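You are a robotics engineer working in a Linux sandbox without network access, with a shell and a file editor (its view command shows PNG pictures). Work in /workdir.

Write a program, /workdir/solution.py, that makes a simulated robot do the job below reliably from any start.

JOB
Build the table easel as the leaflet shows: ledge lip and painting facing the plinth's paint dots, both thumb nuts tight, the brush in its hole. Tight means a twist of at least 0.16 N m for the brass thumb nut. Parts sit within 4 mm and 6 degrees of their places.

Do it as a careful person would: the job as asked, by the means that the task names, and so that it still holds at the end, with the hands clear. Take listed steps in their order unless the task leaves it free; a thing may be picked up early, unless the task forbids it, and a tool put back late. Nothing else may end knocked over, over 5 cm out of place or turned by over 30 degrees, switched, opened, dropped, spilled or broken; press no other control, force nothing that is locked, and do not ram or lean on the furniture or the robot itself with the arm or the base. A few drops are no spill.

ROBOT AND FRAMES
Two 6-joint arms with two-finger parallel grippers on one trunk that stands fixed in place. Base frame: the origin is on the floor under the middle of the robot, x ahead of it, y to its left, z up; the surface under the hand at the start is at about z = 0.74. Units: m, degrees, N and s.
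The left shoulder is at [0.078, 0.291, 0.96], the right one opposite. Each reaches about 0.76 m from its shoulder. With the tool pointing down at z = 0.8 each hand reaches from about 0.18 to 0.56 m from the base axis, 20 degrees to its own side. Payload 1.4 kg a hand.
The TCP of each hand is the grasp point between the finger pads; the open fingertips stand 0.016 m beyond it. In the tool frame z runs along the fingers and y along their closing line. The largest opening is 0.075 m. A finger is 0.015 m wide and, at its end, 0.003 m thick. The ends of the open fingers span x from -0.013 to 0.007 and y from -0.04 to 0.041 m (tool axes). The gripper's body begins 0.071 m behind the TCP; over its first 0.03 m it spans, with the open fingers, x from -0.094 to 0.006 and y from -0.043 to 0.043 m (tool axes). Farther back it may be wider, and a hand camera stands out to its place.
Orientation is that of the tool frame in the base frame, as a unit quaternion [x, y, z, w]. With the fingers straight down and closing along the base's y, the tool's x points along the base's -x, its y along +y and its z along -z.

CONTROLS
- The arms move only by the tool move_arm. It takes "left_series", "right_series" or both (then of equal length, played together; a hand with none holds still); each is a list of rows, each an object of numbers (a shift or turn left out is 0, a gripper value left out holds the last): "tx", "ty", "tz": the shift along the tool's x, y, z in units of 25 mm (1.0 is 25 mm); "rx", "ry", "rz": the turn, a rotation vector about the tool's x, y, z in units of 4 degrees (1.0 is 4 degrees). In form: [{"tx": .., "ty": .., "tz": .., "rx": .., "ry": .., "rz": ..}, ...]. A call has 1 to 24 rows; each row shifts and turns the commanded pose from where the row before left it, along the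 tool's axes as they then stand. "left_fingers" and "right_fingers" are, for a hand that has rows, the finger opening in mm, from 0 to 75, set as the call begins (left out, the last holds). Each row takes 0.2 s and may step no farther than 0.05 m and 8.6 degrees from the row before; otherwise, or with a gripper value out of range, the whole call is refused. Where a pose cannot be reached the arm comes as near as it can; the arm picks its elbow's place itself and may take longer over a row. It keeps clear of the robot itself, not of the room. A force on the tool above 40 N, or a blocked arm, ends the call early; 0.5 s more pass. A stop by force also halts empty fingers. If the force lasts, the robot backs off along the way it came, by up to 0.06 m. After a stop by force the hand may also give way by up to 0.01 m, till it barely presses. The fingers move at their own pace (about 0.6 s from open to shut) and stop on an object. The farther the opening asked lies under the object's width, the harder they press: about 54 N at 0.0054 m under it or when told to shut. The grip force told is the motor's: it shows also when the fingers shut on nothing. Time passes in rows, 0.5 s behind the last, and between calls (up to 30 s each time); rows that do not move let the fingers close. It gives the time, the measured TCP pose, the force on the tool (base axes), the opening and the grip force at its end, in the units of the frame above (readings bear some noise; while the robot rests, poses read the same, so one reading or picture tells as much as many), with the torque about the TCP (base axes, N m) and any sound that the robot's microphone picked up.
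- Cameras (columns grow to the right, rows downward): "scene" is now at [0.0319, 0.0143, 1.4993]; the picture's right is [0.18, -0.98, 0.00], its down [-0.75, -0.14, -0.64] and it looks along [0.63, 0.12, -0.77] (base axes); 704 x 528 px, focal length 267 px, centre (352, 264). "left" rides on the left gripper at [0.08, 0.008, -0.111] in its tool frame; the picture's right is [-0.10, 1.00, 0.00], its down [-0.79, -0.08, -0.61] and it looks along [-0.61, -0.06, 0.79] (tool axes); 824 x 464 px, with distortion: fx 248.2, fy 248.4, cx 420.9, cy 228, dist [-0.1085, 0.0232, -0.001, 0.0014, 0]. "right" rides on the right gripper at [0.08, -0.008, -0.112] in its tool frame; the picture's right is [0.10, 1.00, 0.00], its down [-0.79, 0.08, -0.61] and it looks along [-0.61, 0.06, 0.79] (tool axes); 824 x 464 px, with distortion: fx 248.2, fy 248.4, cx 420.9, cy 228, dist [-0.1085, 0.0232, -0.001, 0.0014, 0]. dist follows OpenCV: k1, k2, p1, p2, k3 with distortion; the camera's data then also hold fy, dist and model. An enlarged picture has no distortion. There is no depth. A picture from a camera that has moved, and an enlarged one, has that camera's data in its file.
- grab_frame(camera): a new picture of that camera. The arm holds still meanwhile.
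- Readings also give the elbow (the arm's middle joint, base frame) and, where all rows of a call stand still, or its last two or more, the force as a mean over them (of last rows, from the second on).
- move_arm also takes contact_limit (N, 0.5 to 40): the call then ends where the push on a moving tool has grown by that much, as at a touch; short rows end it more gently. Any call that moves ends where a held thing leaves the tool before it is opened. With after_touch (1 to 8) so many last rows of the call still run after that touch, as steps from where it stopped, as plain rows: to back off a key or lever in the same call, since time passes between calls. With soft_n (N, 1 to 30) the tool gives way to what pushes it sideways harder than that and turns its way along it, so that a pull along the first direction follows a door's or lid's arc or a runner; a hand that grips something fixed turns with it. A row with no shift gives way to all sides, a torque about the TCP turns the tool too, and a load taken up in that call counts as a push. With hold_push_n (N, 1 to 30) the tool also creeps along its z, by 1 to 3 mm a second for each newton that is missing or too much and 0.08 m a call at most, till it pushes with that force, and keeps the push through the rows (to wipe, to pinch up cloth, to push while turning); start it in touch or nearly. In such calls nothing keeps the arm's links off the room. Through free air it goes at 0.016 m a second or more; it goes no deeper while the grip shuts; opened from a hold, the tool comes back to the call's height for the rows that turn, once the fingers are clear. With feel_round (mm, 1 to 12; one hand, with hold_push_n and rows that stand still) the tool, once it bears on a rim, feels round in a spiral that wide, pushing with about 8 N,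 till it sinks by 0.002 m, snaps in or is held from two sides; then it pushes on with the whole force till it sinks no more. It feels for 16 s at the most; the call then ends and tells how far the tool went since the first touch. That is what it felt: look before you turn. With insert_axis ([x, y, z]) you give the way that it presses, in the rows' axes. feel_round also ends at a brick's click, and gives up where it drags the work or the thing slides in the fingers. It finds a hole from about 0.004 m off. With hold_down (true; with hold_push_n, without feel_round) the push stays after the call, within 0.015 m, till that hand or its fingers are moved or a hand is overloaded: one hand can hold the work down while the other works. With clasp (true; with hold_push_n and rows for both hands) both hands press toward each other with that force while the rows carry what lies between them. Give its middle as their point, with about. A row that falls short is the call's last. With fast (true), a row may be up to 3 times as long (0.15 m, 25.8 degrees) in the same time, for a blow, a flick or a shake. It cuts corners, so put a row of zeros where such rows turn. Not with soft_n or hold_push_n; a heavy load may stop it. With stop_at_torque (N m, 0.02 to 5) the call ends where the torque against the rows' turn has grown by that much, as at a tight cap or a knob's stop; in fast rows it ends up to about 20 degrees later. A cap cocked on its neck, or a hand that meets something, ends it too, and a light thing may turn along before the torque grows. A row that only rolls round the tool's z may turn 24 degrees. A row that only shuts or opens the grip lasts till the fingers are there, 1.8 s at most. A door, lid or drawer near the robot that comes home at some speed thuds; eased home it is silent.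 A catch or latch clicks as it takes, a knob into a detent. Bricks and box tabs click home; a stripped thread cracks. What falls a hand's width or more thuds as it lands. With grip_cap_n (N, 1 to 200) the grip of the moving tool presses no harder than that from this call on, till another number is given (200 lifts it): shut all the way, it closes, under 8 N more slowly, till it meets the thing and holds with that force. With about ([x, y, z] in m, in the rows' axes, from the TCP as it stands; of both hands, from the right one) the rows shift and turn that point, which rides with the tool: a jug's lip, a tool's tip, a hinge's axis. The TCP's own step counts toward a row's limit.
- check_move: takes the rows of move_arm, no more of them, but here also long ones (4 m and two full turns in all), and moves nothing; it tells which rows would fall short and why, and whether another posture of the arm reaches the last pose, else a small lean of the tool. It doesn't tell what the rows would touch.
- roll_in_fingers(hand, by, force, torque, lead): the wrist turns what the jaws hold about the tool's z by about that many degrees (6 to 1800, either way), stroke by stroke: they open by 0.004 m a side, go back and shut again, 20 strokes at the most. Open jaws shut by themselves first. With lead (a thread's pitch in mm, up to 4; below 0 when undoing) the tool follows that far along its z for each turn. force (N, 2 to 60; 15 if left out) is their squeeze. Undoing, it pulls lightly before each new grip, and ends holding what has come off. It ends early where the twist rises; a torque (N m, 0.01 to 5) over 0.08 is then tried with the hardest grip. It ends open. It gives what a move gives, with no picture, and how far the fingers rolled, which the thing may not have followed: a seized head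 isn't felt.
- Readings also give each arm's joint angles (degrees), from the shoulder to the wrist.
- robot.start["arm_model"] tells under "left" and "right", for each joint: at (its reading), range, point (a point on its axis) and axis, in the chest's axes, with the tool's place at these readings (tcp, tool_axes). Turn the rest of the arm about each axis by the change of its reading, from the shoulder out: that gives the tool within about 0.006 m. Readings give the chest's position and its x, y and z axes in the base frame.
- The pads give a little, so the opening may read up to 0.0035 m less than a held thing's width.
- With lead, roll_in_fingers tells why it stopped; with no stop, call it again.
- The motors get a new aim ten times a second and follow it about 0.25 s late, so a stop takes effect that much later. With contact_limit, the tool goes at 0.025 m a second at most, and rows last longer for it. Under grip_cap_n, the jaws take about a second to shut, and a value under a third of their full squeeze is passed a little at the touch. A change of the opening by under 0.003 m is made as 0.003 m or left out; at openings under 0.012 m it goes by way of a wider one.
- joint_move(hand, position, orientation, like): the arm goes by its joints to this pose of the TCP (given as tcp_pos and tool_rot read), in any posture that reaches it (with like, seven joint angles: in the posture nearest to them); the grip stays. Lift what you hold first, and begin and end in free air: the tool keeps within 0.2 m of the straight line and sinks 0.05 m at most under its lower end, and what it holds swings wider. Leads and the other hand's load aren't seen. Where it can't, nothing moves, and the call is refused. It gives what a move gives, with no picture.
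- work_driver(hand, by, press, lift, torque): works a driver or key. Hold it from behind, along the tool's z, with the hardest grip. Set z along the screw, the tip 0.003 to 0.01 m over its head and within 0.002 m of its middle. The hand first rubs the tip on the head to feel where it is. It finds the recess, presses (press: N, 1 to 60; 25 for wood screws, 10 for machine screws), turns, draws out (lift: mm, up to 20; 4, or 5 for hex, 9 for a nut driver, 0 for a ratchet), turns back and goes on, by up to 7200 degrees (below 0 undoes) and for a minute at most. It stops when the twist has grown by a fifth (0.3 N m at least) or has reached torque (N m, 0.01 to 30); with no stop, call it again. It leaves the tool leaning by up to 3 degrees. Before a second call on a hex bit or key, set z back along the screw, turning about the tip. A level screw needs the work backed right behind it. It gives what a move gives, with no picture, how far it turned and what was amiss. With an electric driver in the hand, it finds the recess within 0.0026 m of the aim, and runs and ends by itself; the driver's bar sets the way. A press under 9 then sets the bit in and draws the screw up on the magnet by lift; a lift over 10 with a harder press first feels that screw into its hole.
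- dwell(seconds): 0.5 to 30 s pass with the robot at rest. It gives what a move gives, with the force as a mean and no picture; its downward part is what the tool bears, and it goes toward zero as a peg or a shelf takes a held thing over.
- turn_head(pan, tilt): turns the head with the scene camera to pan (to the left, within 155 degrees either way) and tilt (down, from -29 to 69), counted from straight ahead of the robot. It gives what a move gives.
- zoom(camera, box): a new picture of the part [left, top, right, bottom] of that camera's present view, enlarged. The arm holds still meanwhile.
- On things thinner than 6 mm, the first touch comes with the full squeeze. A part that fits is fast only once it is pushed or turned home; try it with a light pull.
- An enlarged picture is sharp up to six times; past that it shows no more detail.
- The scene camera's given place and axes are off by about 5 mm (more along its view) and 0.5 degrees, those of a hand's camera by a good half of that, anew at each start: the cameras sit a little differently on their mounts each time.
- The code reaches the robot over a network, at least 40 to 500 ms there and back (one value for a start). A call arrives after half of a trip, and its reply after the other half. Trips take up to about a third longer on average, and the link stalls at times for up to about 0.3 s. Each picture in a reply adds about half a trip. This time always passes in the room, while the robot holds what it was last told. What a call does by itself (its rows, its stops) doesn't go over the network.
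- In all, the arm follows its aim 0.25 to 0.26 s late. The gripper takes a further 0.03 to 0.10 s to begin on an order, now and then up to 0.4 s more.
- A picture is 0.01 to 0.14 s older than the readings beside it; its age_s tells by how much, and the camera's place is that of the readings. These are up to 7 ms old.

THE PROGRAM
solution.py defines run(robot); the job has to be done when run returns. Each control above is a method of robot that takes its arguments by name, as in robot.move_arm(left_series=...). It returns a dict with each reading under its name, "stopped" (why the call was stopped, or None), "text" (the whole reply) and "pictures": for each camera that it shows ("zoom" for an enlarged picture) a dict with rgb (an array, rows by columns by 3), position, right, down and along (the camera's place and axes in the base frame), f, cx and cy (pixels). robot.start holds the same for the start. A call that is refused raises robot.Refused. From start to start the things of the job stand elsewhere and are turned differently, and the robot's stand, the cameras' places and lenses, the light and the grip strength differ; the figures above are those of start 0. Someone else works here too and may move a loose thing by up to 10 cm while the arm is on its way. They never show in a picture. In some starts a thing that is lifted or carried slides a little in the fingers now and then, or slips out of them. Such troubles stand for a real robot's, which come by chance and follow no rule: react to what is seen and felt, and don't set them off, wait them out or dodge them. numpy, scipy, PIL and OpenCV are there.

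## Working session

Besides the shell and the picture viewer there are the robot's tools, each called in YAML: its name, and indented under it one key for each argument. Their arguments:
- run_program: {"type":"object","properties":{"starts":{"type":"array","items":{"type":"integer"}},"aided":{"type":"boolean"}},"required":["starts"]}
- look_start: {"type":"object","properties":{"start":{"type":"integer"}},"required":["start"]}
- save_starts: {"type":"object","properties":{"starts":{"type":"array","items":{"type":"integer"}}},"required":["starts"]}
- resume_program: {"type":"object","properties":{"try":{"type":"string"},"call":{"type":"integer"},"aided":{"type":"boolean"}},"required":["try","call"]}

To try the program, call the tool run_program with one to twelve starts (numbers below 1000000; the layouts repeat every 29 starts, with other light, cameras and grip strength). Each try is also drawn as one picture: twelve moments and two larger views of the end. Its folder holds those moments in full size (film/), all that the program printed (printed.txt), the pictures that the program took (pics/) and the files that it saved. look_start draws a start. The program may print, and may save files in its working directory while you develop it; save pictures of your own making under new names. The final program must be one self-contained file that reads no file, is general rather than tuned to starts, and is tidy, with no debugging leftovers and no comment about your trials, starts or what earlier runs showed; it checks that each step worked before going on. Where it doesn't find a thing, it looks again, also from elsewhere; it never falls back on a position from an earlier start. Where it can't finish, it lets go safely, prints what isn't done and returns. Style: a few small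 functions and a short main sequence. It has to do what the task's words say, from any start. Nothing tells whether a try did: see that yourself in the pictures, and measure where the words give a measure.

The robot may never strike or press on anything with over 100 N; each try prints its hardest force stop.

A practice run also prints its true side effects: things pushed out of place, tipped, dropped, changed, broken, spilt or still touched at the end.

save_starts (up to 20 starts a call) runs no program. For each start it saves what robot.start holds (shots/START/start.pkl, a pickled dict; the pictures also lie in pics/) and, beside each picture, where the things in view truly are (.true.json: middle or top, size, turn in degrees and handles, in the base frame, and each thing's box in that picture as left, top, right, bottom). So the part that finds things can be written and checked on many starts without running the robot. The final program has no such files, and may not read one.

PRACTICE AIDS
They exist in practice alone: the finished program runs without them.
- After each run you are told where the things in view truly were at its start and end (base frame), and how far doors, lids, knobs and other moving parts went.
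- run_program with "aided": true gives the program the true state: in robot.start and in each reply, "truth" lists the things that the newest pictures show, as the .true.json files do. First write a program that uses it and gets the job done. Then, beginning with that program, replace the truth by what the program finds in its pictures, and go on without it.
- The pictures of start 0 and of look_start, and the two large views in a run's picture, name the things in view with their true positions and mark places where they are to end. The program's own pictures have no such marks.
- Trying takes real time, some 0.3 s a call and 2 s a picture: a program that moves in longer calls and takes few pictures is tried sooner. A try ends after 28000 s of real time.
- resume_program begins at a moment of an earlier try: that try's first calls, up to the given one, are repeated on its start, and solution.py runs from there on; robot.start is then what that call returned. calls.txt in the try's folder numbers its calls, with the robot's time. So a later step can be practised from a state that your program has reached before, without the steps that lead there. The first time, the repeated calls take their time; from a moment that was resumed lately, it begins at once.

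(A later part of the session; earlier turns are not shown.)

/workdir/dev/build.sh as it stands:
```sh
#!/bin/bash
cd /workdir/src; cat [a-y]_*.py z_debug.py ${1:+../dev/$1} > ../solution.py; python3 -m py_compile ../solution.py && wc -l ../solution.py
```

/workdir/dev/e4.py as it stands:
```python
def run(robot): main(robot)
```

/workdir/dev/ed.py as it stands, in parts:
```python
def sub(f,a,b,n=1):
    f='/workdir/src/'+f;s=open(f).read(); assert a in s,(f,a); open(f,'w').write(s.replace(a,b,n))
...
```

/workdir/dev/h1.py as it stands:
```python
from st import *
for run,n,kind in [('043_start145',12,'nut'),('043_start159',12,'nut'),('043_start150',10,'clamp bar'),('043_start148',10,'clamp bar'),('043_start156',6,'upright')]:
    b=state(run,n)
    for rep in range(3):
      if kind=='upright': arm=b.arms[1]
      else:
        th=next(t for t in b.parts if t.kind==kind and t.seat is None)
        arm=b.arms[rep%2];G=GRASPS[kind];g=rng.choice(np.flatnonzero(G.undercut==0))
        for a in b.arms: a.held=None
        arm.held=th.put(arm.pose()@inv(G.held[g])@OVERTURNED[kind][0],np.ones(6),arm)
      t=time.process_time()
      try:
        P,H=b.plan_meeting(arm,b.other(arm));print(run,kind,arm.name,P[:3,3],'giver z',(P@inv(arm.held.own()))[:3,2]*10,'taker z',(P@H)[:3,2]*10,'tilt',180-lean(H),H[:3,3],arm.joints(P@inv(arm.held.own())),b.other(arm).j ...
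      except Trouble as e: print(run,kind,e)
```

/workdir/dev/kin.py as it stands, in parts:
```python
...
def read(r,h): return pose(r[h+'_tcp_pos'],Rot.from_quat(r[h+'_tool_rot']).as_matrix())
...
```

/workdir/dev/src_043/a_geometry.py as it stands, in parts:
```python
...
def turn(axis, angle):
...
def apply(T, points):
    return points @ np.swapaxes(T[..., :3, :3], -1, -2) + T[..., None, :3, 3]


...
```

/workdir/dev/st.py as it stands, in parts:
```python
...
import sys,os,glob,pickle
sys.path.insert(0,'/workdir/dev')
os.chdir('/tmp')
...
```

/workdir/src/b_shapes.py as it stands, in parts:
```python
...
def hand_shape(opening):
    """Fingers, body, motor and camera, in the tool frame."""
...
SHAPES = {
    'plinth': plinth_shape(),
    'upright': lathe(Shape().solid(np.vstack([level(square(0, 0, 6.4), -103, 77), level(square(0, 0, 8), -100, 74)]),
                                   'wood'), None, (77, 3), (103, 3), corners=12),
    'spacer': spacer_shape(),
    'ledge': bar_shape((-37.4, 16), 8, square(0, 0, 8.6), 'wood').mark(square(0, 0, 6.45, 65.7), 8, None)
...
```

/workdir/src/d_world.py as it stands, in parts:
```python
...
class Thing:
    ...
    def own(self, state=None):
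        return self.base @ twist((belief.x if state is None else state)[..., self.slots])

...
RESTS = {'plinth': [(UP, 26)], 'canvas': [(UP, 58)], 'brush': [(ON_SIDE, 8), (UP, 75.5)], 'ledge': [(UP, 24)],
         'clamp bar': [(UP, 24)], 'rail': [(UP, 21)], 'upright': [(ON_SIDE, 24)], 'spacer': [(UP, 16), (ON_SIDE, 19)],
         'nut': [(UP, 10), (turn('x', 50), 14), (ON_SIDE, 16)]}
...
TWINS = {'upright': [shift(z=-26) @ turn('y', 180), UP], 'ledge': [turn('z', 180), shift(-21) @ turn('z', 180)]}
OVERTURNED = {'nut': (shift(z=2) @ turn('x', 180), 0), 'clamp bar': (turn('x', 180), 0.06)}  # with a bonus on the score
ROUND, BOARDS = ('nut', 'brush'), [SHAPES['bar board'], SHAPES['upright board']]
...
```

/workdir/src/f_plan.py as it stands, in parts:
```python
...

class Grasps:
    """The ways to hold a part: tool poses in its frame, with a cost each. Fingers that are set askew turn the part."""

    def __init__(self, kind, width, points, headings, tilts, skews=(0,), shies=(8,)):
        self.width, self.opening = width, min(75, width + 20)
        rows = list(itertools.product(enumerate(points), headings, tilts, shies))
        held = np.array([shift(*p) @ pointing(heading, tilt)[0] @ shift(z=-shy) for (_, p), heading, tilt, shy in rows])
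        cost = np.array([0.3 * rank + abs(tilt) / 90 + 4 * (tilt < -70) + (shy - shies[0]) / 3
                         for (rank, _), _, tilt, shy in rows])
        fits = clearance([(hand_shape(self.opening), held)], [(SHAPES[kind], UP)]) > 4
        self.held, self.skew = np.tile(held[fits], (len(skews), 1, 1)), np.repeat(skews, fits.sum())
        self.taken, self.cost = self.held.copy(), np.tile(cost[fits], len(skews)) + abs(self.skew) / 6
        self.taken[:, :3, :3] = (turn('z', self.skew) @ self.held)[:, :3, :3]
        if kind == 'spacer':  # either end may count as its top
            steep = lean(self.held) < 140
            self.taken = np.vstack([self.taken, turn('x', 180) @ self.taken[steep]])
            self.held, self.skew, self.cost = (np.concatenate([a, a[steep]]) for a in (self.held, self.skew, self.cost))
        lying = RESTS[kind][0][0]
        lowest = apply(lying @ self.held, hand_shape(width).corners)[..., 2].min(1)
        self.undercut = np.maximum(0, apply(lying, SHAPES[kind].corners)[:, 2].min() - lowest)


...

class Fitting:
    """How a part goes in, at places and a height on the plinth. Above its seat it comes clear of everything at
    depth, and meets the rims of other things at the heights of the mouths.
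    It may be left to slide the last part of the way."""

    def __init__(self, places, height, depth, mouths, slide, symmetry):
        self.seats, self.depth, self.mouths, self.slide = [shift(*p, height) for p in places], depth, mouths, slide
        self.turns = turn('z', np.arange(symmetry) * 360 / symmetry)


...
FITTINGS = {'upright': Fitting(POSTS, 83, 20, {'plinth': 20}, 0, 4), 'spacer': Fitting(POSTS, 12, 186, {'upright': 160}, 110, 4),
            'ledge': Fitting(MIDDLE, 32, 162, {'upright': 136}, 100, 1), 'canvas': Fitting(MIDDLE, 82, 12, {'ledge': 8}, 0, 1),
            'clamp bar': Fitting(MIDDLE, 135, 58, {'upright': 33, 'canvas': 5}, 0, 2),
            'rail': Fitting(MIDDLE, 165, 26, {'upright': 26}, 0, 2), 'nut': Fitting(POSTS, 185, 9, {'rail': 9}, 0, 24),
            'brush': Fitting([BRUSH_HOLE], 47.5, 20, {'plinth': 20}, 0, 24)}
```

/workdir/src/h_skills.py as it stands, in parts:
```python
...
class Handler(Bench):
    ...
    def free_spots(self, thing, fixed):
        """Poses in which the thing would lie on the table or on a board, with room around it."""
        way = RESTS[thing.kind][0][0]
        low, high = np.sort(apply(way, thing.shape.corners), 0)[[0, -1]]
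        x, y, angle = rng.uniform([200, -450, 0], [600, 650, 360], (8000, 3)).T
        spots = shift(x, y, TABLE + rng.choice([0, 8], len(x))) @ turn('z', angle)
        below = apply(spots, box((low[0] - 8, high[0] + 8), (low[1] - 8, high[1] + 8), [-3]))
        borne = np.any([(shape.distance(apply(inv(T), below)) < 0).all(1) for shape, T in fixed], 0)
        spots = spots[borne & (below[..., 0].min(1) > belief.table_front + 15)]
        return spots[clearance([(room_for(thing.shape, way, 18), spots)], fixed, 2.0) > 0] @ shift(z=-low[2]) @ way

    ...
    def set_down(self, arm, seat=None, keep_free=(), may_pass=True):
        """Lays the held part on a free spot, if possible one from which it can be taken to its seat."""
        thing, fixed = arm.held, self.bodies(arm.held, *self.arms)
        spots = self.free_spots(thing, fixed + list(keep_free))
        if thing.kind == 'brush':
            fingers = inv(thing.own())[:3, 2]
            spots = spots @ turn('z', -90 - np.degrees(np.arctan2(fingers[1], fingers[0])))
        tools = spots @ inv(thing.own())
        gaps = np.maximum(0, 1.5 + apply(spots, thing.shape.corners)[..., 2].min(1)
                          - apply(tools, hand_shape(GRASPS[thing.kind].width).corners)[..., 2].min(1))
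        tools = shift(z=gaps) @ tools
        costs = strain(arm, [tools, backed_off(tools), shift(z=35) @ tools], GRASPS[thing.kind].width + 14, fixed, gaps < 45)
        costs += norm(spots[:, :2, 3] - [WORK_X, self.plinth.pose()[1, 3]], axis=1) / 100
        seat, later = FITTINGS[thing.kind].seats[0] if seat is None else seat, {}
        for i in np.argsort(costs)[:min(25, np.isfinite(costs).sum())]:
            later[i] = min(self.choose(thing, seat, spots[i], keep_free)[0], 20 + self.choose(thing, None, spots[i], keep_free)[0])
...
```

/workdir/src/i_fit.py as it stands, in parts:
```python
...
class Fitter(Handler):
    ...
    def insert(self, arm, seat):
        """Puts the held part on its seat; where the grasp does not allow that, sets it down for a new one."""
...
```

```bash
cd /workdir; export OMP_NUM_THREADS=1 OPENBLAS_NUM_THREADS=1; cp -r src dev/src_045; python3 - <<'E'
import sys; sys.path.insert(0,'/workdir/dev')
from ed import *
s=open('/workdir/src/f_plan.py').read()
i=s.index('class Fitting:'); fit=s[i:].rstrip('\n')+'\n\n\n'
s=s[:i].rstrip('\n')+'\n\n\n'
s=s.replace('class Grasps:',fit+'class Grasps:')
open('/workdir/src/f_plan.py','w').write(s)
sub('f_plan.py',"""        lying = RESTS[kind][0][0]
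        lowest = apply(lying @ self.held, hand_shape(width).corners)[..., 2].min(1)
        self.undercut = np.maximum(0, apply(lying, SHAPES[kind].corners)[:, 2].min() - lowest)
""","""        lowest = apply(lying_with(kind, self.held) @ self.held, hand_shape(width).corners)[..., 2].min(1)
        self.undercut = np.maximum(0, apply(RESTS[kind][0][0], SHAPES[kind].corners)[:, 2].min() - lowest)
""")
sub('f_plan.py',"class Grasps:",'''def lying_with(kind, held):
    """The way a part is laid down, turned about its own axis so that a hand in that pose comes from above."""
    ways = RESTS[kind][0][0] @ FITTINGS[kind].turns
    return ways[(ways[:, 2, :3] @ held[..., :3, 2, None])[..., 0].round(6).argmin(-1)]


class Grasps:''')
sub('h_skills.py',"""        if thing.kind == 'brush':
            fingers = inv(thing.own())[:3, 2]
            spots = spots @ turn('z', -90 - np.degrees(np.arctan2(fingers[1], fingers[0])))
""","")
sub('h_skills.py',"""        way = RESTS[thing.kind][0][0]
        low, high""","""        way = lying_with(thing.kind, inv(thing.own()))
        low, high""")
sub('h_skills.py','"""Poses in which the thing would lie on the table','"""Poses in which the held thing would lie on the table')
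sub('d_world.py',"turn('x', 180), 0), 'clamp bar': (turn('x', 180), 0.06)}","turn('x', 180), 0.07), 'clamp bar': (turn('x', 180), 0.09)}")
E
cat src/a_geometry.py; tail -5 src/f_plan.py; dev/tidy.sh; cat dev/st.py dev/v2.py; cat dev/m.py | head -20
```

```text
"""Builds the table easel.

Lengths are in mm and angles in degrees; a pose is a 4 x 4 matrix. The parts are found by fitting
their outlines to the pictures, and the same fits calibrate the soft arms against the plinth.
"""
import contextlib
import functools
import itertools

import cv2
import numpy as np
from numpy.linalg import inv, norm
from scipy.spatial import ConvexHull
from scipy.spatial.transform import Rotation

cv2.setNumThreads(1)
rng = np.random.default_rng(0)
UP = np.eye(4)


class Trouble(Exception):
    """A step did not work."""


class NoWay(Trouble):
    """A place cannot be reached without a collision."""


# ---------------------------------------------------------------- poses

def shift(x=0.0, y=0.0, z=0.0):
    x, y, z = np.broadcast_arrays(x, y, z)
    T = np.zeros(x.shape + (4, 4)) + np.eye(4)
    T[..., 0, 3], T[..., 1, 3], T[..., 2, 3] = x, y, z
    return T


def turn(axis, angle):
    i, j = {'x': (1, 2), 'y': (2, 0), 'z': (0, 1)}[axis]
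    a = np.radians(angle)
    T = np.zeros(np.shape(a) + (4, 4)) + np.eye(4)
    T[..., i, i] = T[..., j, j] = np.cos(a)
    T[..., j, i], T[..., i, j] = np.sin(a), -np.sin(a)
    return T


def pose(place, rotation):
    T = shift(*np.moveaxis(np.asarray(place, float), -1, 0))
    T[..., :3, :3] = rotation.as_matrix()
    return T


def twist(v):
    """The pose of a shift v[:3] and a rotation vector v[3:]."""
    v = np.array(v, float)
    return pose(v[..., :3], Rotation.from_rotvec(v[..., 3:], degrees=True))


def untwist(T):
    return np.concatenate([T[..., :3, 3], Rotation.from_matrix(T[..., :3, :3]).as_rotvec(degrees=True)], -1)


def apply(T, points):
    return points @ np.swapaxes(T[..., :3, :3], -1, -2) + T[..., None, :3, 3]


def between(A, B, steps):
    """Poses on the straight way from A (left out) to B."""
    return A @ twist(np.linspace(0, 1, steps + 1)[1:, None] * untwist(inv(A) @ B))


def products(*lists):
    """Every product of one pose from each list."""
    out = np.eye(4)[None]
    for poses in lists:
        out = (out[:, None] @ np.reshape(poses, (1, -1, 4, 4))).reshape(-1, 4, 4)
    return out


def pointing(heading, tilt):
    """Tool orientations: fingers down, then swung by tilt toward the heading."""
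    return products(turn('z', heading), turn('y', 180 - np.asarray(tilt, float)))


def yaw(T):
    return np.degrees(np.arctan2(T[1, 0] - T[0, 1], T[0, 0] + T[1, 1]))


def lean(T):
    return np.degrees(np.arccos(np.clip(T[..., 2, 2], -1, 1)))


    best = cost[back].argmin(0)
    chosen = back[best, np.arange(len(held))]
    return cost[chosen], fitting.turns[best], lowest[chosen]


1907 ../solution.py
# helpers: load src + restore a state offline
import sys,os,glob,pickle
sys.path.insert(0,'/workdir/dev')
os.chdir('/tmp')
exec(''.join(open(f).read() for f in sorted(glob.glob('/workdir/src/*.py'))))
def moves(run):
    out=[];f=open('/workdir/runs/'+run+'/moves.pkl','rb')
    try:
        while 1: out.append(pickle.load(f))
    except EOFError: return out
def fits(run):
    out=[];f=open('/workdir/runs/'+run+'/fits.pkl','rb')
    try:
        while 1: out.append(pickle.load(f))
    except EOFError: return out
def state(run,n): return restore(Builder,None,'/workdir/runs/%s/s%d.state'%(run,n))
def name(shape): return next((k for k,v in SHAPES.items() if v is shape),'link%d'%LINKS.index(shape) if shape in LINKS else 'hand')
from st import *
b=state('043_start156',6)
arm=b.arms[1];thing=arm.held;print(thing.kind,untwist(inv(thing.own())), lean(inv(thing.own())))
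fixed=b.bodies(thing,*b.arms)
for s,T in fixed: print(name(s),T[:3,3],yaw(T))
t=time.process_time();spots=b.free_spots(thing,fixed);print(len(spots),time.process_time()-t)
tools=spots@inv(thing.own())
print(np.c_[spots[:,:3,3],lean(tools),arm.solve(tools)[1]][:40])
gaps = np.maximum(0, 1.5 + apply(spots, thing.shape.corners)[..., 2].min(1) - apply(tools, hand_shape(GRASPS[thing.kind].width).corners)[..., 2].min(1))
print(gaps[:5]);tools=shift(z=gaps)@tools
q,room=arm.solve(tools);ok=room>2
print(ok.sum(), [(arm.solve(T)[1][ok]>2).sum() for T in (backed_off(tools),shift(z=35)@tools)])
for s,T in fixed: print(name(s),[ (name(m[0]),(clearance([m],[(s,T)],5.)<.5).sum()) for m in arm.bodies(q[ok],30)])
# usage: m.py run cols scale items...   item: N (overlay), fN (film frame), pNAME
from util import *
run=glob.glob('/workdir/runs/'+sys.argv[1]+'*')[0] if '_' not in sys.argv[1] else '/workdir/runs/'+sys.argv[1];ims=[]
for a in sys.argv[4:]:
    f=sorted(glob.glob(run+'/film/*'))[int(a[1:])] if a[0]=='f' else glob.glob(run+'/pics/'+a[1:]+'*.png')[0] if a[0]=='p' else run+'/v%03d.jpg'%int(a) if a.isdigit() else run+'/'+a
    ims.append(Image.open(f).convert('RGB'))
mont(ims,int(sys.argv[2]),scale=float(sys.argv[3]))
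```

```bash
cd /workdir/dev; export OMP_NUM_THREADS=1 OPENBLAS_NUM_THREADS=1; (timeout 500 python3 h1.py 2>&1 | cut -c1-220) & (timeout 550 python3 mock.py 2 6 8 11 13 14 2>&1 | cut -c1-420); wait
```

```text
043_start145 nut left [367.7 91.6 1117.2] giver z [2.8 -9.5 1.0] taker z [-0.5 9.8 -1.7] tilt 1.2074182791366184e-06 [0.0 0.0 12.5] [12.5 -23.4 150.6 -51.1 28.7 -60.2] [33.0 15.5 89.1 7.2 31.9 3.3] 0.8s
043_start145 nut right [330.5 -70.5 1160.4] giver z [2.3 9.7 0.5] taker z [-1.8 -9.8 0.6] tilt 0.0 [-0.0 -0.0 12.5] [11.1 -15.6 127.8 -26.8 25.2 36.5] [35.3 -4.3 122.1 -38.8 24.7 -54.4] 0.7s
043_start145 nut left [304.0 66.8 1085.8] giver z [2.4 -9.7 0.9] taker z [-1.5 9.9 -0.1] tilt 8.537736562175269e-07 [-0.0 -0.0 12.5] [11.5 -17.3 150.8 -57.8 25.1 58.6] [36.0 -0.6 129.6 -36.0 28.0 -41.1] 0.7s
043_start159 nut left [310.5 59.5 1153.4] giver z [1.2 -9.8 -1.4] taker z [-1.2 9.8 1.4] tilt 0.0 [0.0 0.0 12.5] [13.6 -17.4 114.1 14.6 21.8 14.9] [37.5 -7.9 132.4 -52.6 31.5 -38.3] 0.8s
043_start159 nut right [423.6 -21.2 1181.0] giver z [0.6 9.1 -4.0] taker z [0.8 -9.8 2.1] tilt 8.537736562175269e-07 [0.0 -0.0 12.5] [15.4 17.5 71.0 54.1 29.6 99.5] [19.0 18.3 103.2 -59.8 26.2 85.1] 0.8s
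043_start159 nut left [453.3 82.8 1143.2] giver z [2.3 -9.5 -1.9] taker z [4.9 8.7 0.4] tilt 13.999999999999972 [1.2 2.1 12.2] [4.5 11.9 97.3 11.6 20.9 91.5] [34.4 9.3 105.0 -28.2 63.8 34.1] 0.8s
043_start150 clamp bar left [287.1 34.0 1197.1] giver z [1.8 -9.3 3.2] taker z [-1.4 9.1 -3.9] tilt 0.0 [0.0 30.0 9.0] [29.2 -30.2 144.3 -52.3 45.8 -9.3] [26.7 4.4 89.7 50.1 27.4 101.3] 0.6s
043_start150 clamp bar right [280.2 -24.0 1185.8] giver z [-0.8 9.8 -1.9] taker z [0.8 -9.8 1.9] tilt 8.537736562175269e-07 [0.0 30.0 9.0] [23.1 -15.3 103.2 33.0 20.0 -35.9] [35.6 -22.1 126.1 -31.6 43.1 3.3] 0.7s
043_start150 clamp bar left [463.8 -56.1 1188.9] giver z [-1.6 -9.8 1.1] taker z [2.4 9.6 -1.5] tilt 5.000000000000057 [-0.0 0.7 9.0] [25.2 15.8 98.5 -49.8 19.1 -43.8] [8.2 15.5 86.3 10.1 22.3 94.7] 0.7s
043_start148 clamp bar left [307.7 47.6 1101.7] giver z [5.9 -8.1 -0.5] taker z [-0.2 10.0 0.3] tilt 8.537736562175269e-07 [-0.0 30.0 9.0] [24.5 -32.2 151.7 -26.3 60.2 87.6] [29.5 11.6 123.3 -51.4 30.0 95.8] 0.7s
043_start148 clamp bar right [314.4 -2.7 993.7] giver z [0.2 10.0 -0.9] taker z [-1.6 -8.6 -4.8] tilt 0.0 [0.0 15.0 9.0] [24.1 -5.2 140.0 -34.7 27.0 3.5] [29.7 6.0 110.8 31.9 33.3 -38.7] 0.8s
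043_start148 clamp bar left [287.6 -1.2 1157.6] giver z [-1.4 -9.9 0.9] taker z [0.5 9.9 -0.9] tilt 0.0 [0.0 15.0 9.0] [32.0 -23.6 145.0 -43.7 24.4 -82.3] [25.0 -10.0 120.8 -12.2 29.6 78.7] 0.7s
043_start156 upright right [459.9 45.9 1029.2] giver z [2.6 9.6 -0.9] taker z [4.6 -8.6 -2.3] tilt 90.0 [-0.0 -11.0 -20.0] [31.2 10.7 127.2 -43.5 47.9 -67.8] [21.6 2.2 130.5 -26.4 51.5 -82.6] 0.8s
043_start156 upright right [390.2 -113.5 975.4] giver z [1.0 6.6 -7.4] taker z [-1.1 -9.9 0.2] tilt 90.0 [0.0 -11.0 -20.0] [18.3 6.2 98.0 51.9 54.2 -56.4] [34.7 35.6 114.1 -63.3 28.8 -1.5] 0.8s
043_start156 upright right [466.9 143.7 1033.8] giver z [1.7 9.7 1.7] taker z [3.5 -6.5 -6.8] tilt 90.0 [-0.0 -11.0 -20.0] [38.0 31.4 110.8 -68.0 50.6 -26.4] [10.6 5.4 97.4 42.4 55.4 -99.1] 0.8s
The easel is built.
2 [425.  95.]  up:R0.8 up:R3.2 sp:L3.9 sp:R5.2 le:L5.1 ca:L0.5 cl:L0.2 ra:L0.1 nu:R0.5 [l 13 142] nu:Linf fetch(-70,0) <the nut was out of reach> ?nut nu:R1.7 [l 13 165] br:R0.3 | 749s cpu 41
The easel is built.
6 [425.  95.]  up:R0.8 up:R1.5 sp:L5.2 sp:R5.2 le:L3.6 ca:L0.3 cl:L0.2 ra:L0.1 nu:L1.3 [l 13 165] nu:R2.9 [l 13 142] br:R0.3 | 716s cpu 36
The easel is built.
8 [475.  -5.]  up:R0.8 up:R0.8 sp:R1.9 sp:R9.2 le:L2.3 ca:L4.4 cl:L0.2 ra:L0.2 nu:R0.9 [r 13 165] nu:R1.7 [l 13 165] br:R0.3 | 735s cpu 35
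The easel is built.
11 [375. 195.]  up:R0.8 up:R2.2 sp:L2.3 sp:L3.9 le:L3.1 ca:L0.3 cl:L0.1 ra:L0.1 nu:R1.6 [l 13 165] nu:L1.7 [l 13 165] br:R0.3 | 685s cpu 41
The easel is built.
13 [525.  45.]  up:R0.8 up:R1.2 sp:R3.8 sp:R5.2 le:L2.1 ca:Linf down(483,68) ca:L0.5 cl:L0.2 ra:L0.2 nu:R0.8 [l 13 165] nu:R1.3 [r 13 165] br:R0.4 | 749s cpu 39
The easel is built.
14 [425.  45.]  sp:R0.0 down(229,57) nu:L0.2 down(242,153) up:R0.8 up:R2.0 sp:L2.2 sp:R2.9 le:L2.2 ca:L0.3 cl:L1.4 ra:L0.2 nu:L0.2 [l 13 165] nu:R1.5 [r 13 165] br:R0.3 | 767s cpu 49
```

```bash
cd /workdir; dev/build.sh e4.py
```

```text
2055 ../solution.py
```

run_program:
  starts: [174,175,177,178,179,183,184,186,189,190,191,193]

```text
start 174: the program ran to its end; ended at 1966 s after 872 calls; force stops 0; side effects: none; picture: runs/046_start174/film.png
truly, at the start (base frame, m): easel upright middle [0.368, -0.175, 0.764], turned -134.0 degrees; square spacer middle [0.298, 0.166, 0.752], turned 79.0 degrees; easel upright middle [0.428, -0.177, 0.764], turned -134.0 degrees; square spacer middle [0.48, -0.169, 0.76], turned -75.0 degrees; easel ledge middle [0.351, 0.435, 0.766], turned -90.0 degrees; painted canvas middle [0.578, 0.436, 0.798], turned -90.0 degrees; grooved clamp bar middle [0.432, 0.435, 0.764], turned -90.0 degrees; top rail middle [0.502, 0.435, 0.761], turned -90.0 degrees; chubby brush middle [0.566, -0.239, 0.815], turned -92.0 degrees; brass thumb nut middle [0.337, 0.046, 0.747], turned -134.0 degrees; brass thumb nut middle [0.602, -0.174, 0.755], turned -7.0 degrees; ledge board middle [0.447, 0.435, 0.751], turned -90.0 degrees; upright board middle [0.448, -0.175, 0.755], turned -92.0 degrees; easel plinth middle [0.475, 0.145, 0.753], turned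 -90.0 degrees
truly, at the end (base frame, m): 
Stopped: the nut was not found. Not done: second nut, brush, moving the hands away
10 troubles

start 175: the program ran to its end; ended at 1478 s after 803 calls; force stops 0; side effects: none; picture: runs/046_start175/film.png
truly, at the start (base frame, m): easel upright middle [0.375, -0.308, 0.764], turned -89.0 degrees; square spacer middle [0.353, -0.036, 0.752], turned 79.0 degrees; easel upright middle [0.435, -0.308, 0.764], turned -89.0 degrees; square spacer middle [0.505, -0.325, 0.76], turned -90.0 degrees; easel ledge middle [0.349, 0.312, 0.766], turned -93.0 degrees; painted canvas middle [0.575, 0.3, 0.798], turned -93.0 degrees; grooved clamp bar middle [0.43, 0.308, 0.764], turned -93.0 degrees; top rail middle [0.499, 0.304, 0.761], turned -93.0 degrees; chubby brush middle [0.575, -0.365, 0.815], turned -90.0 degrees; brass thumb nut middle [0.455, -0.151, 0.747], turned 18.0 degrees; brass thumb nut middle [0.662, -0.326, 0.747], turned 98.0 degrees; upright board middle [0.455, -0.305, 0.755], turned -90.0 degrees; ledge board middle [0.445, 0.307, 0.751], turned -93.0 degrees; easel plinth middle [0.475, -0.005, 0.753], turned -90.0 degrees
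truly, at the end (base frame, m): easel upright middle [0.377, 0.081, 0.849], turned -2.0 degrees; square spacer middle [0.377, 0.081, 0.778], turned 91.0 degrees; easel upright middle [0.378, -0.088, 0.849], turned -1.0 degrees; square spacer middle [0.378, -0.089, 0.778], turned -90.0 degrees; easel ledge middle [0.367, -0.004, 0.8], turned -90.0 degrees; painted canvas middle [0.378, -0.004, 0.848], turned -90.0 degrees; grooved clamp bar middle [0.377, -0.004, 0.901], turned -90.0 degrees; top rail middle [0.377, -0.004, 0.931], turned -89.0 degrees; chubby brush middle [0.307, -0.089, 0.813], turned 72.0 degrees; brass thumb nut middle [0.378, -0.088, 0.943], turned -49.0 degrees; brass thumb nut middle [0.377, 0.081, 0.943], turned 34.0 degrees; upright board middle [0.455, -0.305, 0.755], turned -90.0 degrees
The easel is built.
0 troubles

start 177: the program ran to its end; ended at 280 s after 156 calls; force stops 0; side effects: none; picture: runs/046_start177/film.png
truly, at the start (base frame, m): easel upright middle [0.375, -0.308, 0.764], turned -87.0 degrees; square spacer middle [0.305, -0.085, 0.752], turned -16.0 degrees; easel upright middle [0.435, -0.308, 0.764], turned -87.0 degrees; square spacer middle [0.482, -0.297, 0.76], turned 50.0 degrees; easel ledge middle [0.345, 0.368, 0.765], turned -73.0 degrees; painted canvas middle [0.586, 0.295, 0.798], turned -90.0 degrees; grooved clamp bar middle [0.44, 0.295, 0.764], turned -90.0 degrees; top rail middle [0.51, 0.295, 0.761], turned -90.0 degrees; chubby brush middle [0.575, -0.365, 0.815], turned -90.0 degrees; brass thumb nut middle [0.589, -0.118, 0.747], turned -147.0 degrees; brass thumb nut middle [0.666, -0.351, 0.747], turned -42.0 degrees; upright board middle [0.455, -0.305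, 0.755], turned -90.0 degrees; ledge board middle [0.455, 0.295, 0.751], turned -90.0 degrees; easel plinth middle [0.475, -0.005, 0.753], turned -90.0 degrees
truly, at the end (base frame, m): easel upright middle [0.379, 0.081, 0.849], turned 0.0 degrees; square spacer middle [0.489, -0.199, 0.76], turned 8.0 degrees; easel upright middle [0.435, -0.308, 0.764], turned -109.0 degrees; square spacer middle [0.482, -0.297, 0.76], turned 50.0 degrees; easel ledge middle [0.345, 0.368, 0.765], turned -73.0 degrees; painted canvas middle [0.586, 0.295, 0.798], turned -90.0 degrees; grooved clamp bar middle [0.44, 0.295, 0.764], turned -90.0 degrees; top rail middle [0.51, 0.295, 0.761], turned -90.0 degrees; chubby brush middle [0.575, -0.365, 0.815], turned -90.0 degrees; brass thumb nut middle [0.589, -0.118, 0.747], turned -147.0 degrees; brass thumb nut middle [0.666, -0.351, 0.747], turned -42.0 degrees; upright board middle [0.455, -0.305, 0.755], turned -90.0 degrees
Stopped: the upright was out of reach. Not done: second upright, first spacer, second spacer, ledge, canvas, clamp bar, top rail, first nut, second nut, brush, moving the hands away
8 troubles

start 178: the program ran to its end; ended at 1593 s after 833 calls; force stops 0; side effects: none; picture: runs/046_start178/film.png
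truly, at the start (base frame, m): easel upright middle [0.325, -0.158, 0.764], turned -44.0 degrees; square spacer middle [0.231, 0.124, 0.752], turned 46.0 degrees; easel upright middle [0.385, -0.158, 0.764], turned -44.0 degrees; square spacer middle [0.455, -0.175, 0.76], turned -90.0 degrees; easel ledge middle [0.302, 0.449, 0.766], turned -95.0 degrees; painted canvas middle [0.529, 0.43, 0.798], turned -95.0 degrees; grooved clamp bar middle [0.383, 0.443, 0.764], turned -95.0 degrees; top rail middle [0.453, 0.437, 0.761], turned -95.0 degrees; chubby brush middle [0.525, -0.215, 0.815], turned -90.0 degrees; brass thumb nut middle [0.267, -0.161, 0.755], turned -115.0 degrees; brass thumb nut middle [0.623, -0.21, 0.747], turned 130.0 degrees; easel plinth middle [0.425, 0.145, 0.753], turned -90.0 degrees; ledge board middle [0.398, 0.441, 0.751], turned -95.0 degrees; upright board middle [0.405, -0.155, 0.755], turned -90.0 degrees; easel leaflet middle [0.747, 0.159, 0.873], turned -92.0 degrees
truly, at the end (base frame, m): easel upright middle [0.38, 0.058, 0.849], turned -1.0 degrees; square spacer middle [0.376, 0.228, 0.778], turned -179.0 degrees; easel upright middle [0.376, 0.228, 0.849], turned 90.0 degrees; square spacer middle [0.38, 0.058, 0.778], turned 1.0 degrees; easel ledge middle [0.367, 0.143, 0.8], turned -89.0 degrees; painted canvas middle [0.378, 0.142, 0.848], turned -89.0 degrees; grooved clamp bar middle [0.378, 0.143, 0.901], turned 91.0 degrees; top rail middle [0.378, 0.142, 0.931], turned 92.0 degrees; chubby brush middle [0.31, 0.056, 0.813], turned 74.0 degrees; brass thumb nut middle [0.376, 0.228, 0.943], turned 131.0 degrees; brass thumb nut middle [0.38, 0.058, 0.943], turned 13.0 degrees; ledge board middle [0.398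, 0.441, 0.751], turned -95.0 degrees; upright board middle [0.405, -0.155, 0.755], turned -90.0 degrees
The easel is built.
4 troubles

start 179: the program ran to its end; ended at 1401 s after 746 calls; force stops 0; side effects: none; picture: runs/046_start179/film.png
truly, at the start (base frame, m): easel upright middle [0.375, -0.308, 0.764], turned -87.0 degrees; square spacer middle [0.642, -0.445, 0.752], turned 92.0 degrees; easel upright middle [0.435, -0.308, 0.764], turned -87.0 degrees; square spacer middle [0.482, -0.314, 0.76], turned 15.0 degrees; easel ledge middle [0.35, 0.313, 0.766], turned -95.0 degrees; painted canvas middle [0.576, 0.295, 0.798], turned -95.0 degrees; grooved clamp bar middle [0.431, 0.306, 0.764], turned -95.0 degrees; top rail middle [0.501, 0.301, 0.761], turned -95.0 degrees; chubby brush middle [0.575, -0.365, 0.815], turned -90.0 degrees; brass thumb nut middle [0.623, 0.13, 0.747], turned -95.0 degrees; brass thumb nut middle [0.674, -0.279, 0.747], turned 156.0 degrees; easel plinth middle [0.475, -0.005, 0.753], turned -90.0 degrees; ledge board middle [0.446, 0.305, 0.751], turned -95.0 degrees; upright board middle [0.455, -0.305, 0.755], turned -90.0 degrees
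truly, at the end (base frame, m): easel upright middle [0.381, -0.089, 0.849], turned -1.0 degrees; square spacer middle [0.379, 0.081, 0.778], turned 91.0 degrees; easel upright middle [0.379, 0.081, 0.849], turned -1.0 degrees; square spacer middle [0.381, -0.089, 0.778], turned -179.0 degrees; easel ledge middle [0.369, -0.004, 0.8], turned -89.0 degrees; painted canvas middle [0.38, -0.005, 0.848], turned -90.0 degrees; grooved clamp bar middle [0.38, -0.004, 0.901], turned 91.0 degrees; top rail middle [0.381, -0.004, 0.931], turned -89.0 degrees; chubby brush middle [0.311, -0.09, 0.813], turned -4.0 degrees; brass thumb nut middle [0.379, 0.081, 0.943], turned 133.0 degrees; brass thumb nut middle [0.381, -0.089, 0.943], turned -1.0 degrees; upright board middle [0.455, -0.305, 0.755], turned -90.0 degrees
The easel is built.
0 troubles

start 183: the program ran to its end; ended at 1432 s after 757 calls; force stops 0; side effects: none; picture: runs/046_start183/film.png
truly, at the start (base frame, m): easel upright middle [0.275, -0.158, 0.764], turned -87.0 degrees; square spacer middle [0.409, 0.001, 0.752], turned -2.0 degrees; easel upright middle [0.335, -0.158, 0.764], turned -87.0 degrees; square spacer middle [0.381, -0.183, 0.76], turned -169.0 degrees; easel ledge middle [0.254, 0.429, 0.766], turned -88.0 degrees; painted canvas middle [0.481, 0.437, 0.798], turned -88.0 degrees; grooved clamp bar middle [0.335, 0.431, 0.764], turned -88.0 degrees; top rail middle [0.405, 0.434, 0.761], turned -88.0 degrees; chubby brush middle [0.475, -0.215, 0.815], turned -90.0 degrees; brass thumb nut middle [0.644, -0.085, 0.747], turned -77.0 degrees; brass thumb nut middle [0.551, -0.198, 0.747], turned -165.0 degrees; easel plinth middle [0.375, 0.145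, 0.753], turned -90.0 degrees; ledge board middle [0.35, 0.432, 0.751], turned -88.0 degrees; upright board middle [0.355, -0.155, 0.755], turned -90.0 degrees; easel leaflet middle [0.688, 0.195, 0.873], turned -91.0 degrees
truly, at the end (base frame, m): easel upright middle [0.4, 0.06, 0.849], turned -1.0 degrees; square spacer middle [0.4, 0.23, 0.778], turned -90.0 degrees; easel upright middle [0.4, 0.23, 0.849], turned 88.0 degrees; square spacer middle [0.4, 0.06, 0.778], turned -91.0 degrees; easel ledge middle [0.389, 0.145, 0.8], turned -90.0 degrees; painted canvas middle [0.401, 0.144, 0.848], turned -90.0 degrees; grooved clamp bar middle [0.4, 0.145, 0.901], turned 90.0 degrees; top rail middle [0.4, 0.144, 0.931], turned 90.0 degrees; chubby brush middle [0.33, 0.06, 0.813], turned 16.0 degrees; brass thumb nut middle [0.4, 0.23, 0.943], turned 115.0 degrees; brass thumb nut middle [0.4, 0.06, 0.943], turned -67.0 degrees; ledge board middle [0.35, 0.432, 0.751], turned -88.0 degrees; upright board middle [0.355, -0.155, 0.755], turned -90.0 degrees
The easel is built.
1 troubles

start 184: the program ran to its end; ended at 406 s after 254 calls; force stops 0; side effects: none; picture: runs/046_start184/film.png
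truly, at the start (base frame, m): easel upright middle [0.316, -0.267, 0.764], turned -86.0 degrees; square spacer middle [0.248, -0.007, 0.752], turned -177.0 degrees; easel upright middle [0.376, -0.266, 0.764], turned -86.0 degrees; square spacer middle [0.419, -0.231, 0.76], turned 112.0 degrees; easel ledge middle [0.312, 0.367, 0.766], turned 95.0 degrees; painted canvas middle [0.525, 0.348, 0.798], turned -87.0 degrees; grooved clamp bar middle [0.379, 0.341, 0.764], turned -87.0 degrees; top rail middle [0.449, 0.344, 0.761], turned -87.0 degrees; chubby brush middle [0.517, -0.321, 0.815], turned -89.0 degrees; brass thumb nut middle [0.541, -0.085, 0.747], turned 38.0 degrees; brass thumb nut middle [0.598, -0.272, 0.747], turned 132.0 degrees; ledge board middle [0.394, 0.342, 0.751], turned -87.0 degrees; upright board middle [0.396, -0.263, 0.755], turned -89.0 degrees
truly, at the end (base frame, m): easel upright middle [0.373, 0.131, 0.849], turned 0.0 degrees; square spacer middle [0.248, -0.007, 0.752], turned -177.0 degrees; easel upright middle [0.372, -0.039, 0.849], turned 0.0 degrees; square spacer middle [0.372, -0.038, 0.778], turned 180.0 degrees; easel ledge middle [0.312, 0.367, 0.766], turned 95.0 degrees; painted canvas middle [0.525, 0.348, 0.798], turned -87.0 degrees; grooved clamp bar middle [0.379, 0.341, 0.764], turned -87.0 degrees; top rail middle [0.449, 0.344, 0.761], turned -87.0 degrees; chubby brush middle [0.517, -0.32, 0.815], turned -89.0 degrees; brass thumb nut middle [0.541, -0.085, 0.747], turned 38.0 degrees; brass thumb nut middle [0.598, -0.272, 0.747], turned 132.0 degrees; upright board middle [0.396, -0.262, 0.755], turned -89.0 degrees; ledge board middle [0.394, 0.342, 0.751], turned -87.0 degrees
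Stopped: the left arm stopped: left hand out of reach, approached as far as the arm can. Not done: second spacer, ledge, canvas, clamp bar, top rail, first nut, second nut, brush, moving the hands away
8 troubles

start 186: the program ran to its end; ended at 1544 s after 769 calls; force stops 0; side effects: none; picture: runs/046_start186/film.png
truly, at the start (base frame, m): easel upright middle [0.323, -0.213, 0.764], turned -46.0 degrees; square spacer middle [0.556, -0.317, 0.76], turned 84.0 degrees; easel upright middle [0.383, -0.216, 0.764], turned -46.0 degrees; square spacer middle [0.423, -0.252, 0.76], turned -150.0 degrees; easel ledge middle [0.298, 0.388, 0.766], turned -89.0 degrees; painted canvas middle [0.525, 0.394, 0.798], turned -89.0 degrees; grooved clamp bar middle [0.379, 0.39, 0.764], turned -89.0 degrees; top rail middle [0.449, 0.392, 0.761], turned -89.0 degrees; chubby brush middle [0.52, -0.279, 0.815], turned -92.0 degrees; brass thumb nut middle [0.249, -0.197, 0.755], turned 131.0 degrees; brass thumb nut middle [0.612, -0.208, 0.747], turned -39.0 degrees; easel plinth middle [0.425, 0.095, 0.753], turned -90.0 degrees; upright board middle [0.403, -0.214, 0.755], turned -92.0 degrees; ledge board middle [0.394, 0.391, 0.751], turned -89.0 degrees; easel leaflet middle [0.709, 0.112, 0.873], turned -82.0 degrees
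truly, at the end (base frame, m): easel upright middle [0.368, 0.178, 0.849], turned 88.0 degrees; easel upright middle [0.365, 0.008, 0.849], turned 87.0 degrees; square spacer middle [0.366, 0.008, 0.778], turned 179.0 degrees; easel ledge middle [0.356, 0.094, 0.8], turned -91.0 degrees; painted canvas middle [0.367, 0.093, 0.848], turned -91.0 degrees; grooved clamp bar middle [0.367, 0.093, 0.901], turned 89.0 degrees; top rail middle [0.368, 0.094, 0.931], turned -91.0 degrees; chubby brush middle [0.295, 0.009, 0.813], turned 12.0 degrees; brass thumb nut middle [0.368, 0.178, 0.943], turned 175.0 degrees; brass thumb nut middle [0.365, 0.008, 0.943], turned -157.0 degrees; ledge board middle [0.394, 0.391, 0.751], turned -89.0 degrees; upright board middle [0.402, -0.214, 0.755], turned -92.0 degrees
The easel is built.
0 troubles

start 189: the program ran to its end; ended at 1393 s after 768 calls; force stops 0; side effects: none; picture: runs/046_start189/film.png
truly, at the start (base frame, m): easel upright middle [0.375, -0.258, 0.764], turned -80.0 degrees; square spacer middle [0.336, -0.154, 0.76], turned -88.0 degrees; easel upright middle [0.435, -0.258, 0.764], turned -80.0 degrees; square spacer middle [0.491, -0.312, 0.76], turned -105.0 degrees; easel ledge middle [0.355, 0.344, 0.766], turned -93.0 degrees; painted canvas middle [0.582, 0.331, 0.798], turned -93.0 degrees; grooved clamp bar middle [0.435, 0.369, 0.764], turned -103.0 degrees; top rail middle [0.506, 0.335, 0.761], turned -93.0 degrees; chubby brush middle [0.575, -0.315, 0.815], turned -90.0 degrees; brass thumb nut middle [0.48, -0.109, 0.747], turned 41.0 degrees; brass thumb nut middle [0.662, -0.29, 0.747], turned 60.0 degrees; ledge board middle [0.451, 0.338, 0.751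], turned -93.0 degrees; upright board middle [0.455, -0.255, 0.755], turned -90.0 degrees
truly, at the end (base frame, m): easel upright middle [0.374, -0.039, 0.849], turned -2.0 degrees; easel upright middle [0.376, 0.131, 0.849], turned -2.0 degrees; easel ledge middle [0.364, 0.046, 0.8], turned -91.0 degrees; painted canvas middle [0.375, 0.047, 0.848], turned -90.0 degrees; grooved clamp bar middle [0.375, 0.046, 0.901], turned 89.0 degrees; top rail middle [0.375, 0.046, 0.931], turned -90.0 degrees; chubby brush middle [0.305, -0.039, 0.813], turned 8.0 degrees; brass thumb nut middle [0.374, -0.038, 0.943], turned 176.0 degrees; brass thumb nut middle [0.376, 0.131, 0.943], turned -22.0 degrees; upright board middle [0.455, -0.255, 0.755], turned -90.0 degrees; ledge board middle [0.451, 0.339, 0.751], turned -94.0 degrees
The easel is built.
3 troubles

start 190: the program ran to its end; ended at 1506 s after 790 calls; force stops 0; side effects: none; picture: runs/046_start190/film.png
truly, at the start (base frame, m): easel upright middle [0.375, -0.258, 0.764], turned -69.0 degrees; square spacer middle [0.512, -0.113, 0.757], turned -94.0 degrees; easel upright middle [0.435, -0.258, 0.764], turned -69.0 degrees; square spacer middle [0.483, -0.229, 0.76], turned 79.0 degrees; easel ledge middle [0.351, 0.381, 0.766], turned -101.0 degrees; painted canvas middle [0.573, 0.336, 0.798], turned -101.0 degrees; grooved clamp bar middle [0.43, 0.365, 0.764], turned -101.0 degrees; top rail middle [0.499, 0.351, 0.761], turned -101.0 degrees; chubby brush middle [0.575, -0.315, 0.815], turned -90.0 degrees; brass thumb nut middle [0.317, -0.133, 0.755], turned 70.0 degrees; brass thumb nut middle [0.651, -0.248, 0.747], turned 149.0 degrees; easel plinth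 middle [0.475, 0.045, 0.753], turned -90.0 degrees; upright board middle [0.455, -0.255, 0.755], turned -90.0 degrees; ledge board middle [0.445, 0.362, 0.751], turned -101.0 degrees
truly, at the end (base frame, m): easel upright middle [0.374, 0.131, 0.849], turned 0.0 degrees; square spacer middle [0.375, -0.039, 0.778], turned 180.0 degrees; easel upright middle [0.375, -0.039, 0.849], turned -2.0 degrees; square spacer middle [0.374, 0.131, 0.778], turned 90.0 degrees; easel ledge middle [0.363, 0.046, 0.8], turned -90.0 degrees; painted canvas middle [0.374, 0.047, 0.848], turned -90.0 degrees; grooved clamp bar middle [0.374, 0.046, 0.901], turned 90.0 degrees; top rail middle [0.375, 0.046, 0.931], turned 91.0 degrees; chubby brush middle [0.305, -0.04, 0.813], turned 76.0 degrees; brass thumb nut middle [0.374, 0.131, 0.943], turned 37.0 degrees; brass thumb nut middle [0.375, -0.039, 0.943], turned 38.0 degrees; upright board middle [0.455, -0.255, 0.755], turned -90.0 degrees; ledge board middle [0.445, 0.362, 0.751], turned -101.0 degrees
The easel is built.
2 troubles

start 191: the program ran to its end; ended at 1396 s after 724 calls; force stops 0; side effects: none; picture: runs/046_start191/film.png
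truly, at the start (base frame, m): easel upright middle [0.275, -0.308, 0.764], turned -52.0 degrees; square spacer middle [0.494, -0.124, 0.752], turned 53.0 degrees; easel upright middle [0.335, -0.308, 0.764], turned -52.0 degrees; square spacer middle [0.39, -0.277, 0.76], turned 98.0 degrees; easel ledge middle [0.253, 0.33, 0.766], turned -101.0 degrees; painted canvas middle [0.476, 0.287, 0.798], turned -101.0 degrees; grooved clamp bar middle [0.333, 0.315, 0.764], turned -101.0 degrees; top rail middle [0.401, 0.302, 0.761], turned -101.0 degrees; chubby brush middle [0.475, -0.365, 0.815], turned -90.0 degrees; brass thumb nut middle [0.231, -0.299, 0.755], turned -178.0 degrees; brass thumb nut middle [0.574, -0.314, 0.747], turned -37.0 degrees; ledge board middle [0.347, 0.312, 0.751], turned -101.0 degrees; upright board middle [0.355, -0.305, 0.755], turned -90.0 degrees; easel plinth middle [0.375, -0.005, 0.753], turned -90.0 degrees
truly, at the end (base frame, m): easel upright middle [0.4, 0.08, 0.849], turned -2.0 degrees; square spacer middle [0.4, 0.08, 0.778], turned 0.0 degrees; easel upright middle [0.4, -0.09, 0.849], turned -1.0 degrees; square spacer middle [0.4, -0.09, 0.778], turned -91.0 degrees; easel ledge middle [0.389, -0.005, 0.8], turned -90.0 degrees; painted canvas middle [0.4, -0.005, 0.848], turned -90.0 degrees; grooved clamp bar middle [0.4, -0.005, 0.901], turned 90.0 degrees; top rail middle [0.4, -0.005, 0.931], turned 90.0 degrees; chubby brush middle [0.33, -0.091, 0.813], turned 73.0 degrees; brass thumb nut middle [0.4, -0.09, 0.943], turned -78.0 degrees; brass thumb nut middle [0.4, 0.08, 0.943], turned -141.0 degrees; upright board middle [0.355, -0.305, 0.755], turned -90.0 degrees; ledge board middle [0.347, 0.312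, 0.751], turned -101.0 degrees
The easel is built.
0 troubles

start 193: the program ran to its end; ended at 1524 s after 766 calls; force stops 0; side effects: none; picture: runs/046_start193/film.png
truly, at the start (base frame, m): easel upright middle [0.275, -0.258, 0.764], turned -113.0 degrees; square spacer middle [0.189, 0.117, 0.752], turned 76.0 degrees; easel upright middle [0.335, -0.258, 0.764], turned -113.0 degrees; square spacer middle [0.405, -0.275, 0.76], turned -90.0 degrees; easel ledge middle [0.257, 0.37, 0.766], turned -94.0 degrees; painted canvas middle [0.483, 0.354, 0.798], turned -94.0 degrees; grooved clamp bar middle [0.337, 0.364, 0.764], turned -94.0 degrees; top rail middle [0.407, 0.359, 0.761], turned -94.0 degrees; chubby brush middle [0.475, -0.315, 0.815], turned -90.0 degrees; brass thumb nut middle [0.524, -0.356, 0.749], turned -57.0 degrees; brass thumb nut middle [0.571, -0.29, 0.747], turned 21.0 degrees; ledge board middle [0.352, 0.363, 0.751], turned -94.0 degrees; upright board middle [0.355, -0.255, 0.755], turned -90.0 degrees
truly, at the end (base frame, m): easel upright middle [0.4, -0.04, 0.849], turned -2.0 degrees; easel upright middle [0.4, 0.13, 0.849], turned -2.0 degrees; easel ledge middle [0.389, 0.045, 0.8], turned -90.0 degrees; painted canvas middle [0.4, 0.044, 0.848], turned -91.0 degrees; grooved clamp bar middle [0.4, 0.045, 0.901], turned 90.0 degrees; top rail middle [0.4, 0.045, 0.931], turned 90.0 degrees; chubby brush middle [0.33, -0.041, 0.813], turned 46.0 degrees; brass thumb nut middle [0.4, -0.04, 0.943], turned -130.0 degrees; brass thumb nut middle [0.4, 0.13, 0.943], turned -154.0 degrees; upright board middle [0.355, -0.254, 0.755], turned -90.0 degrees; ledge board middle [0.352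, 0.363, 0.751], turned -94.0 degrees
The easel is built.
0 troubles
```

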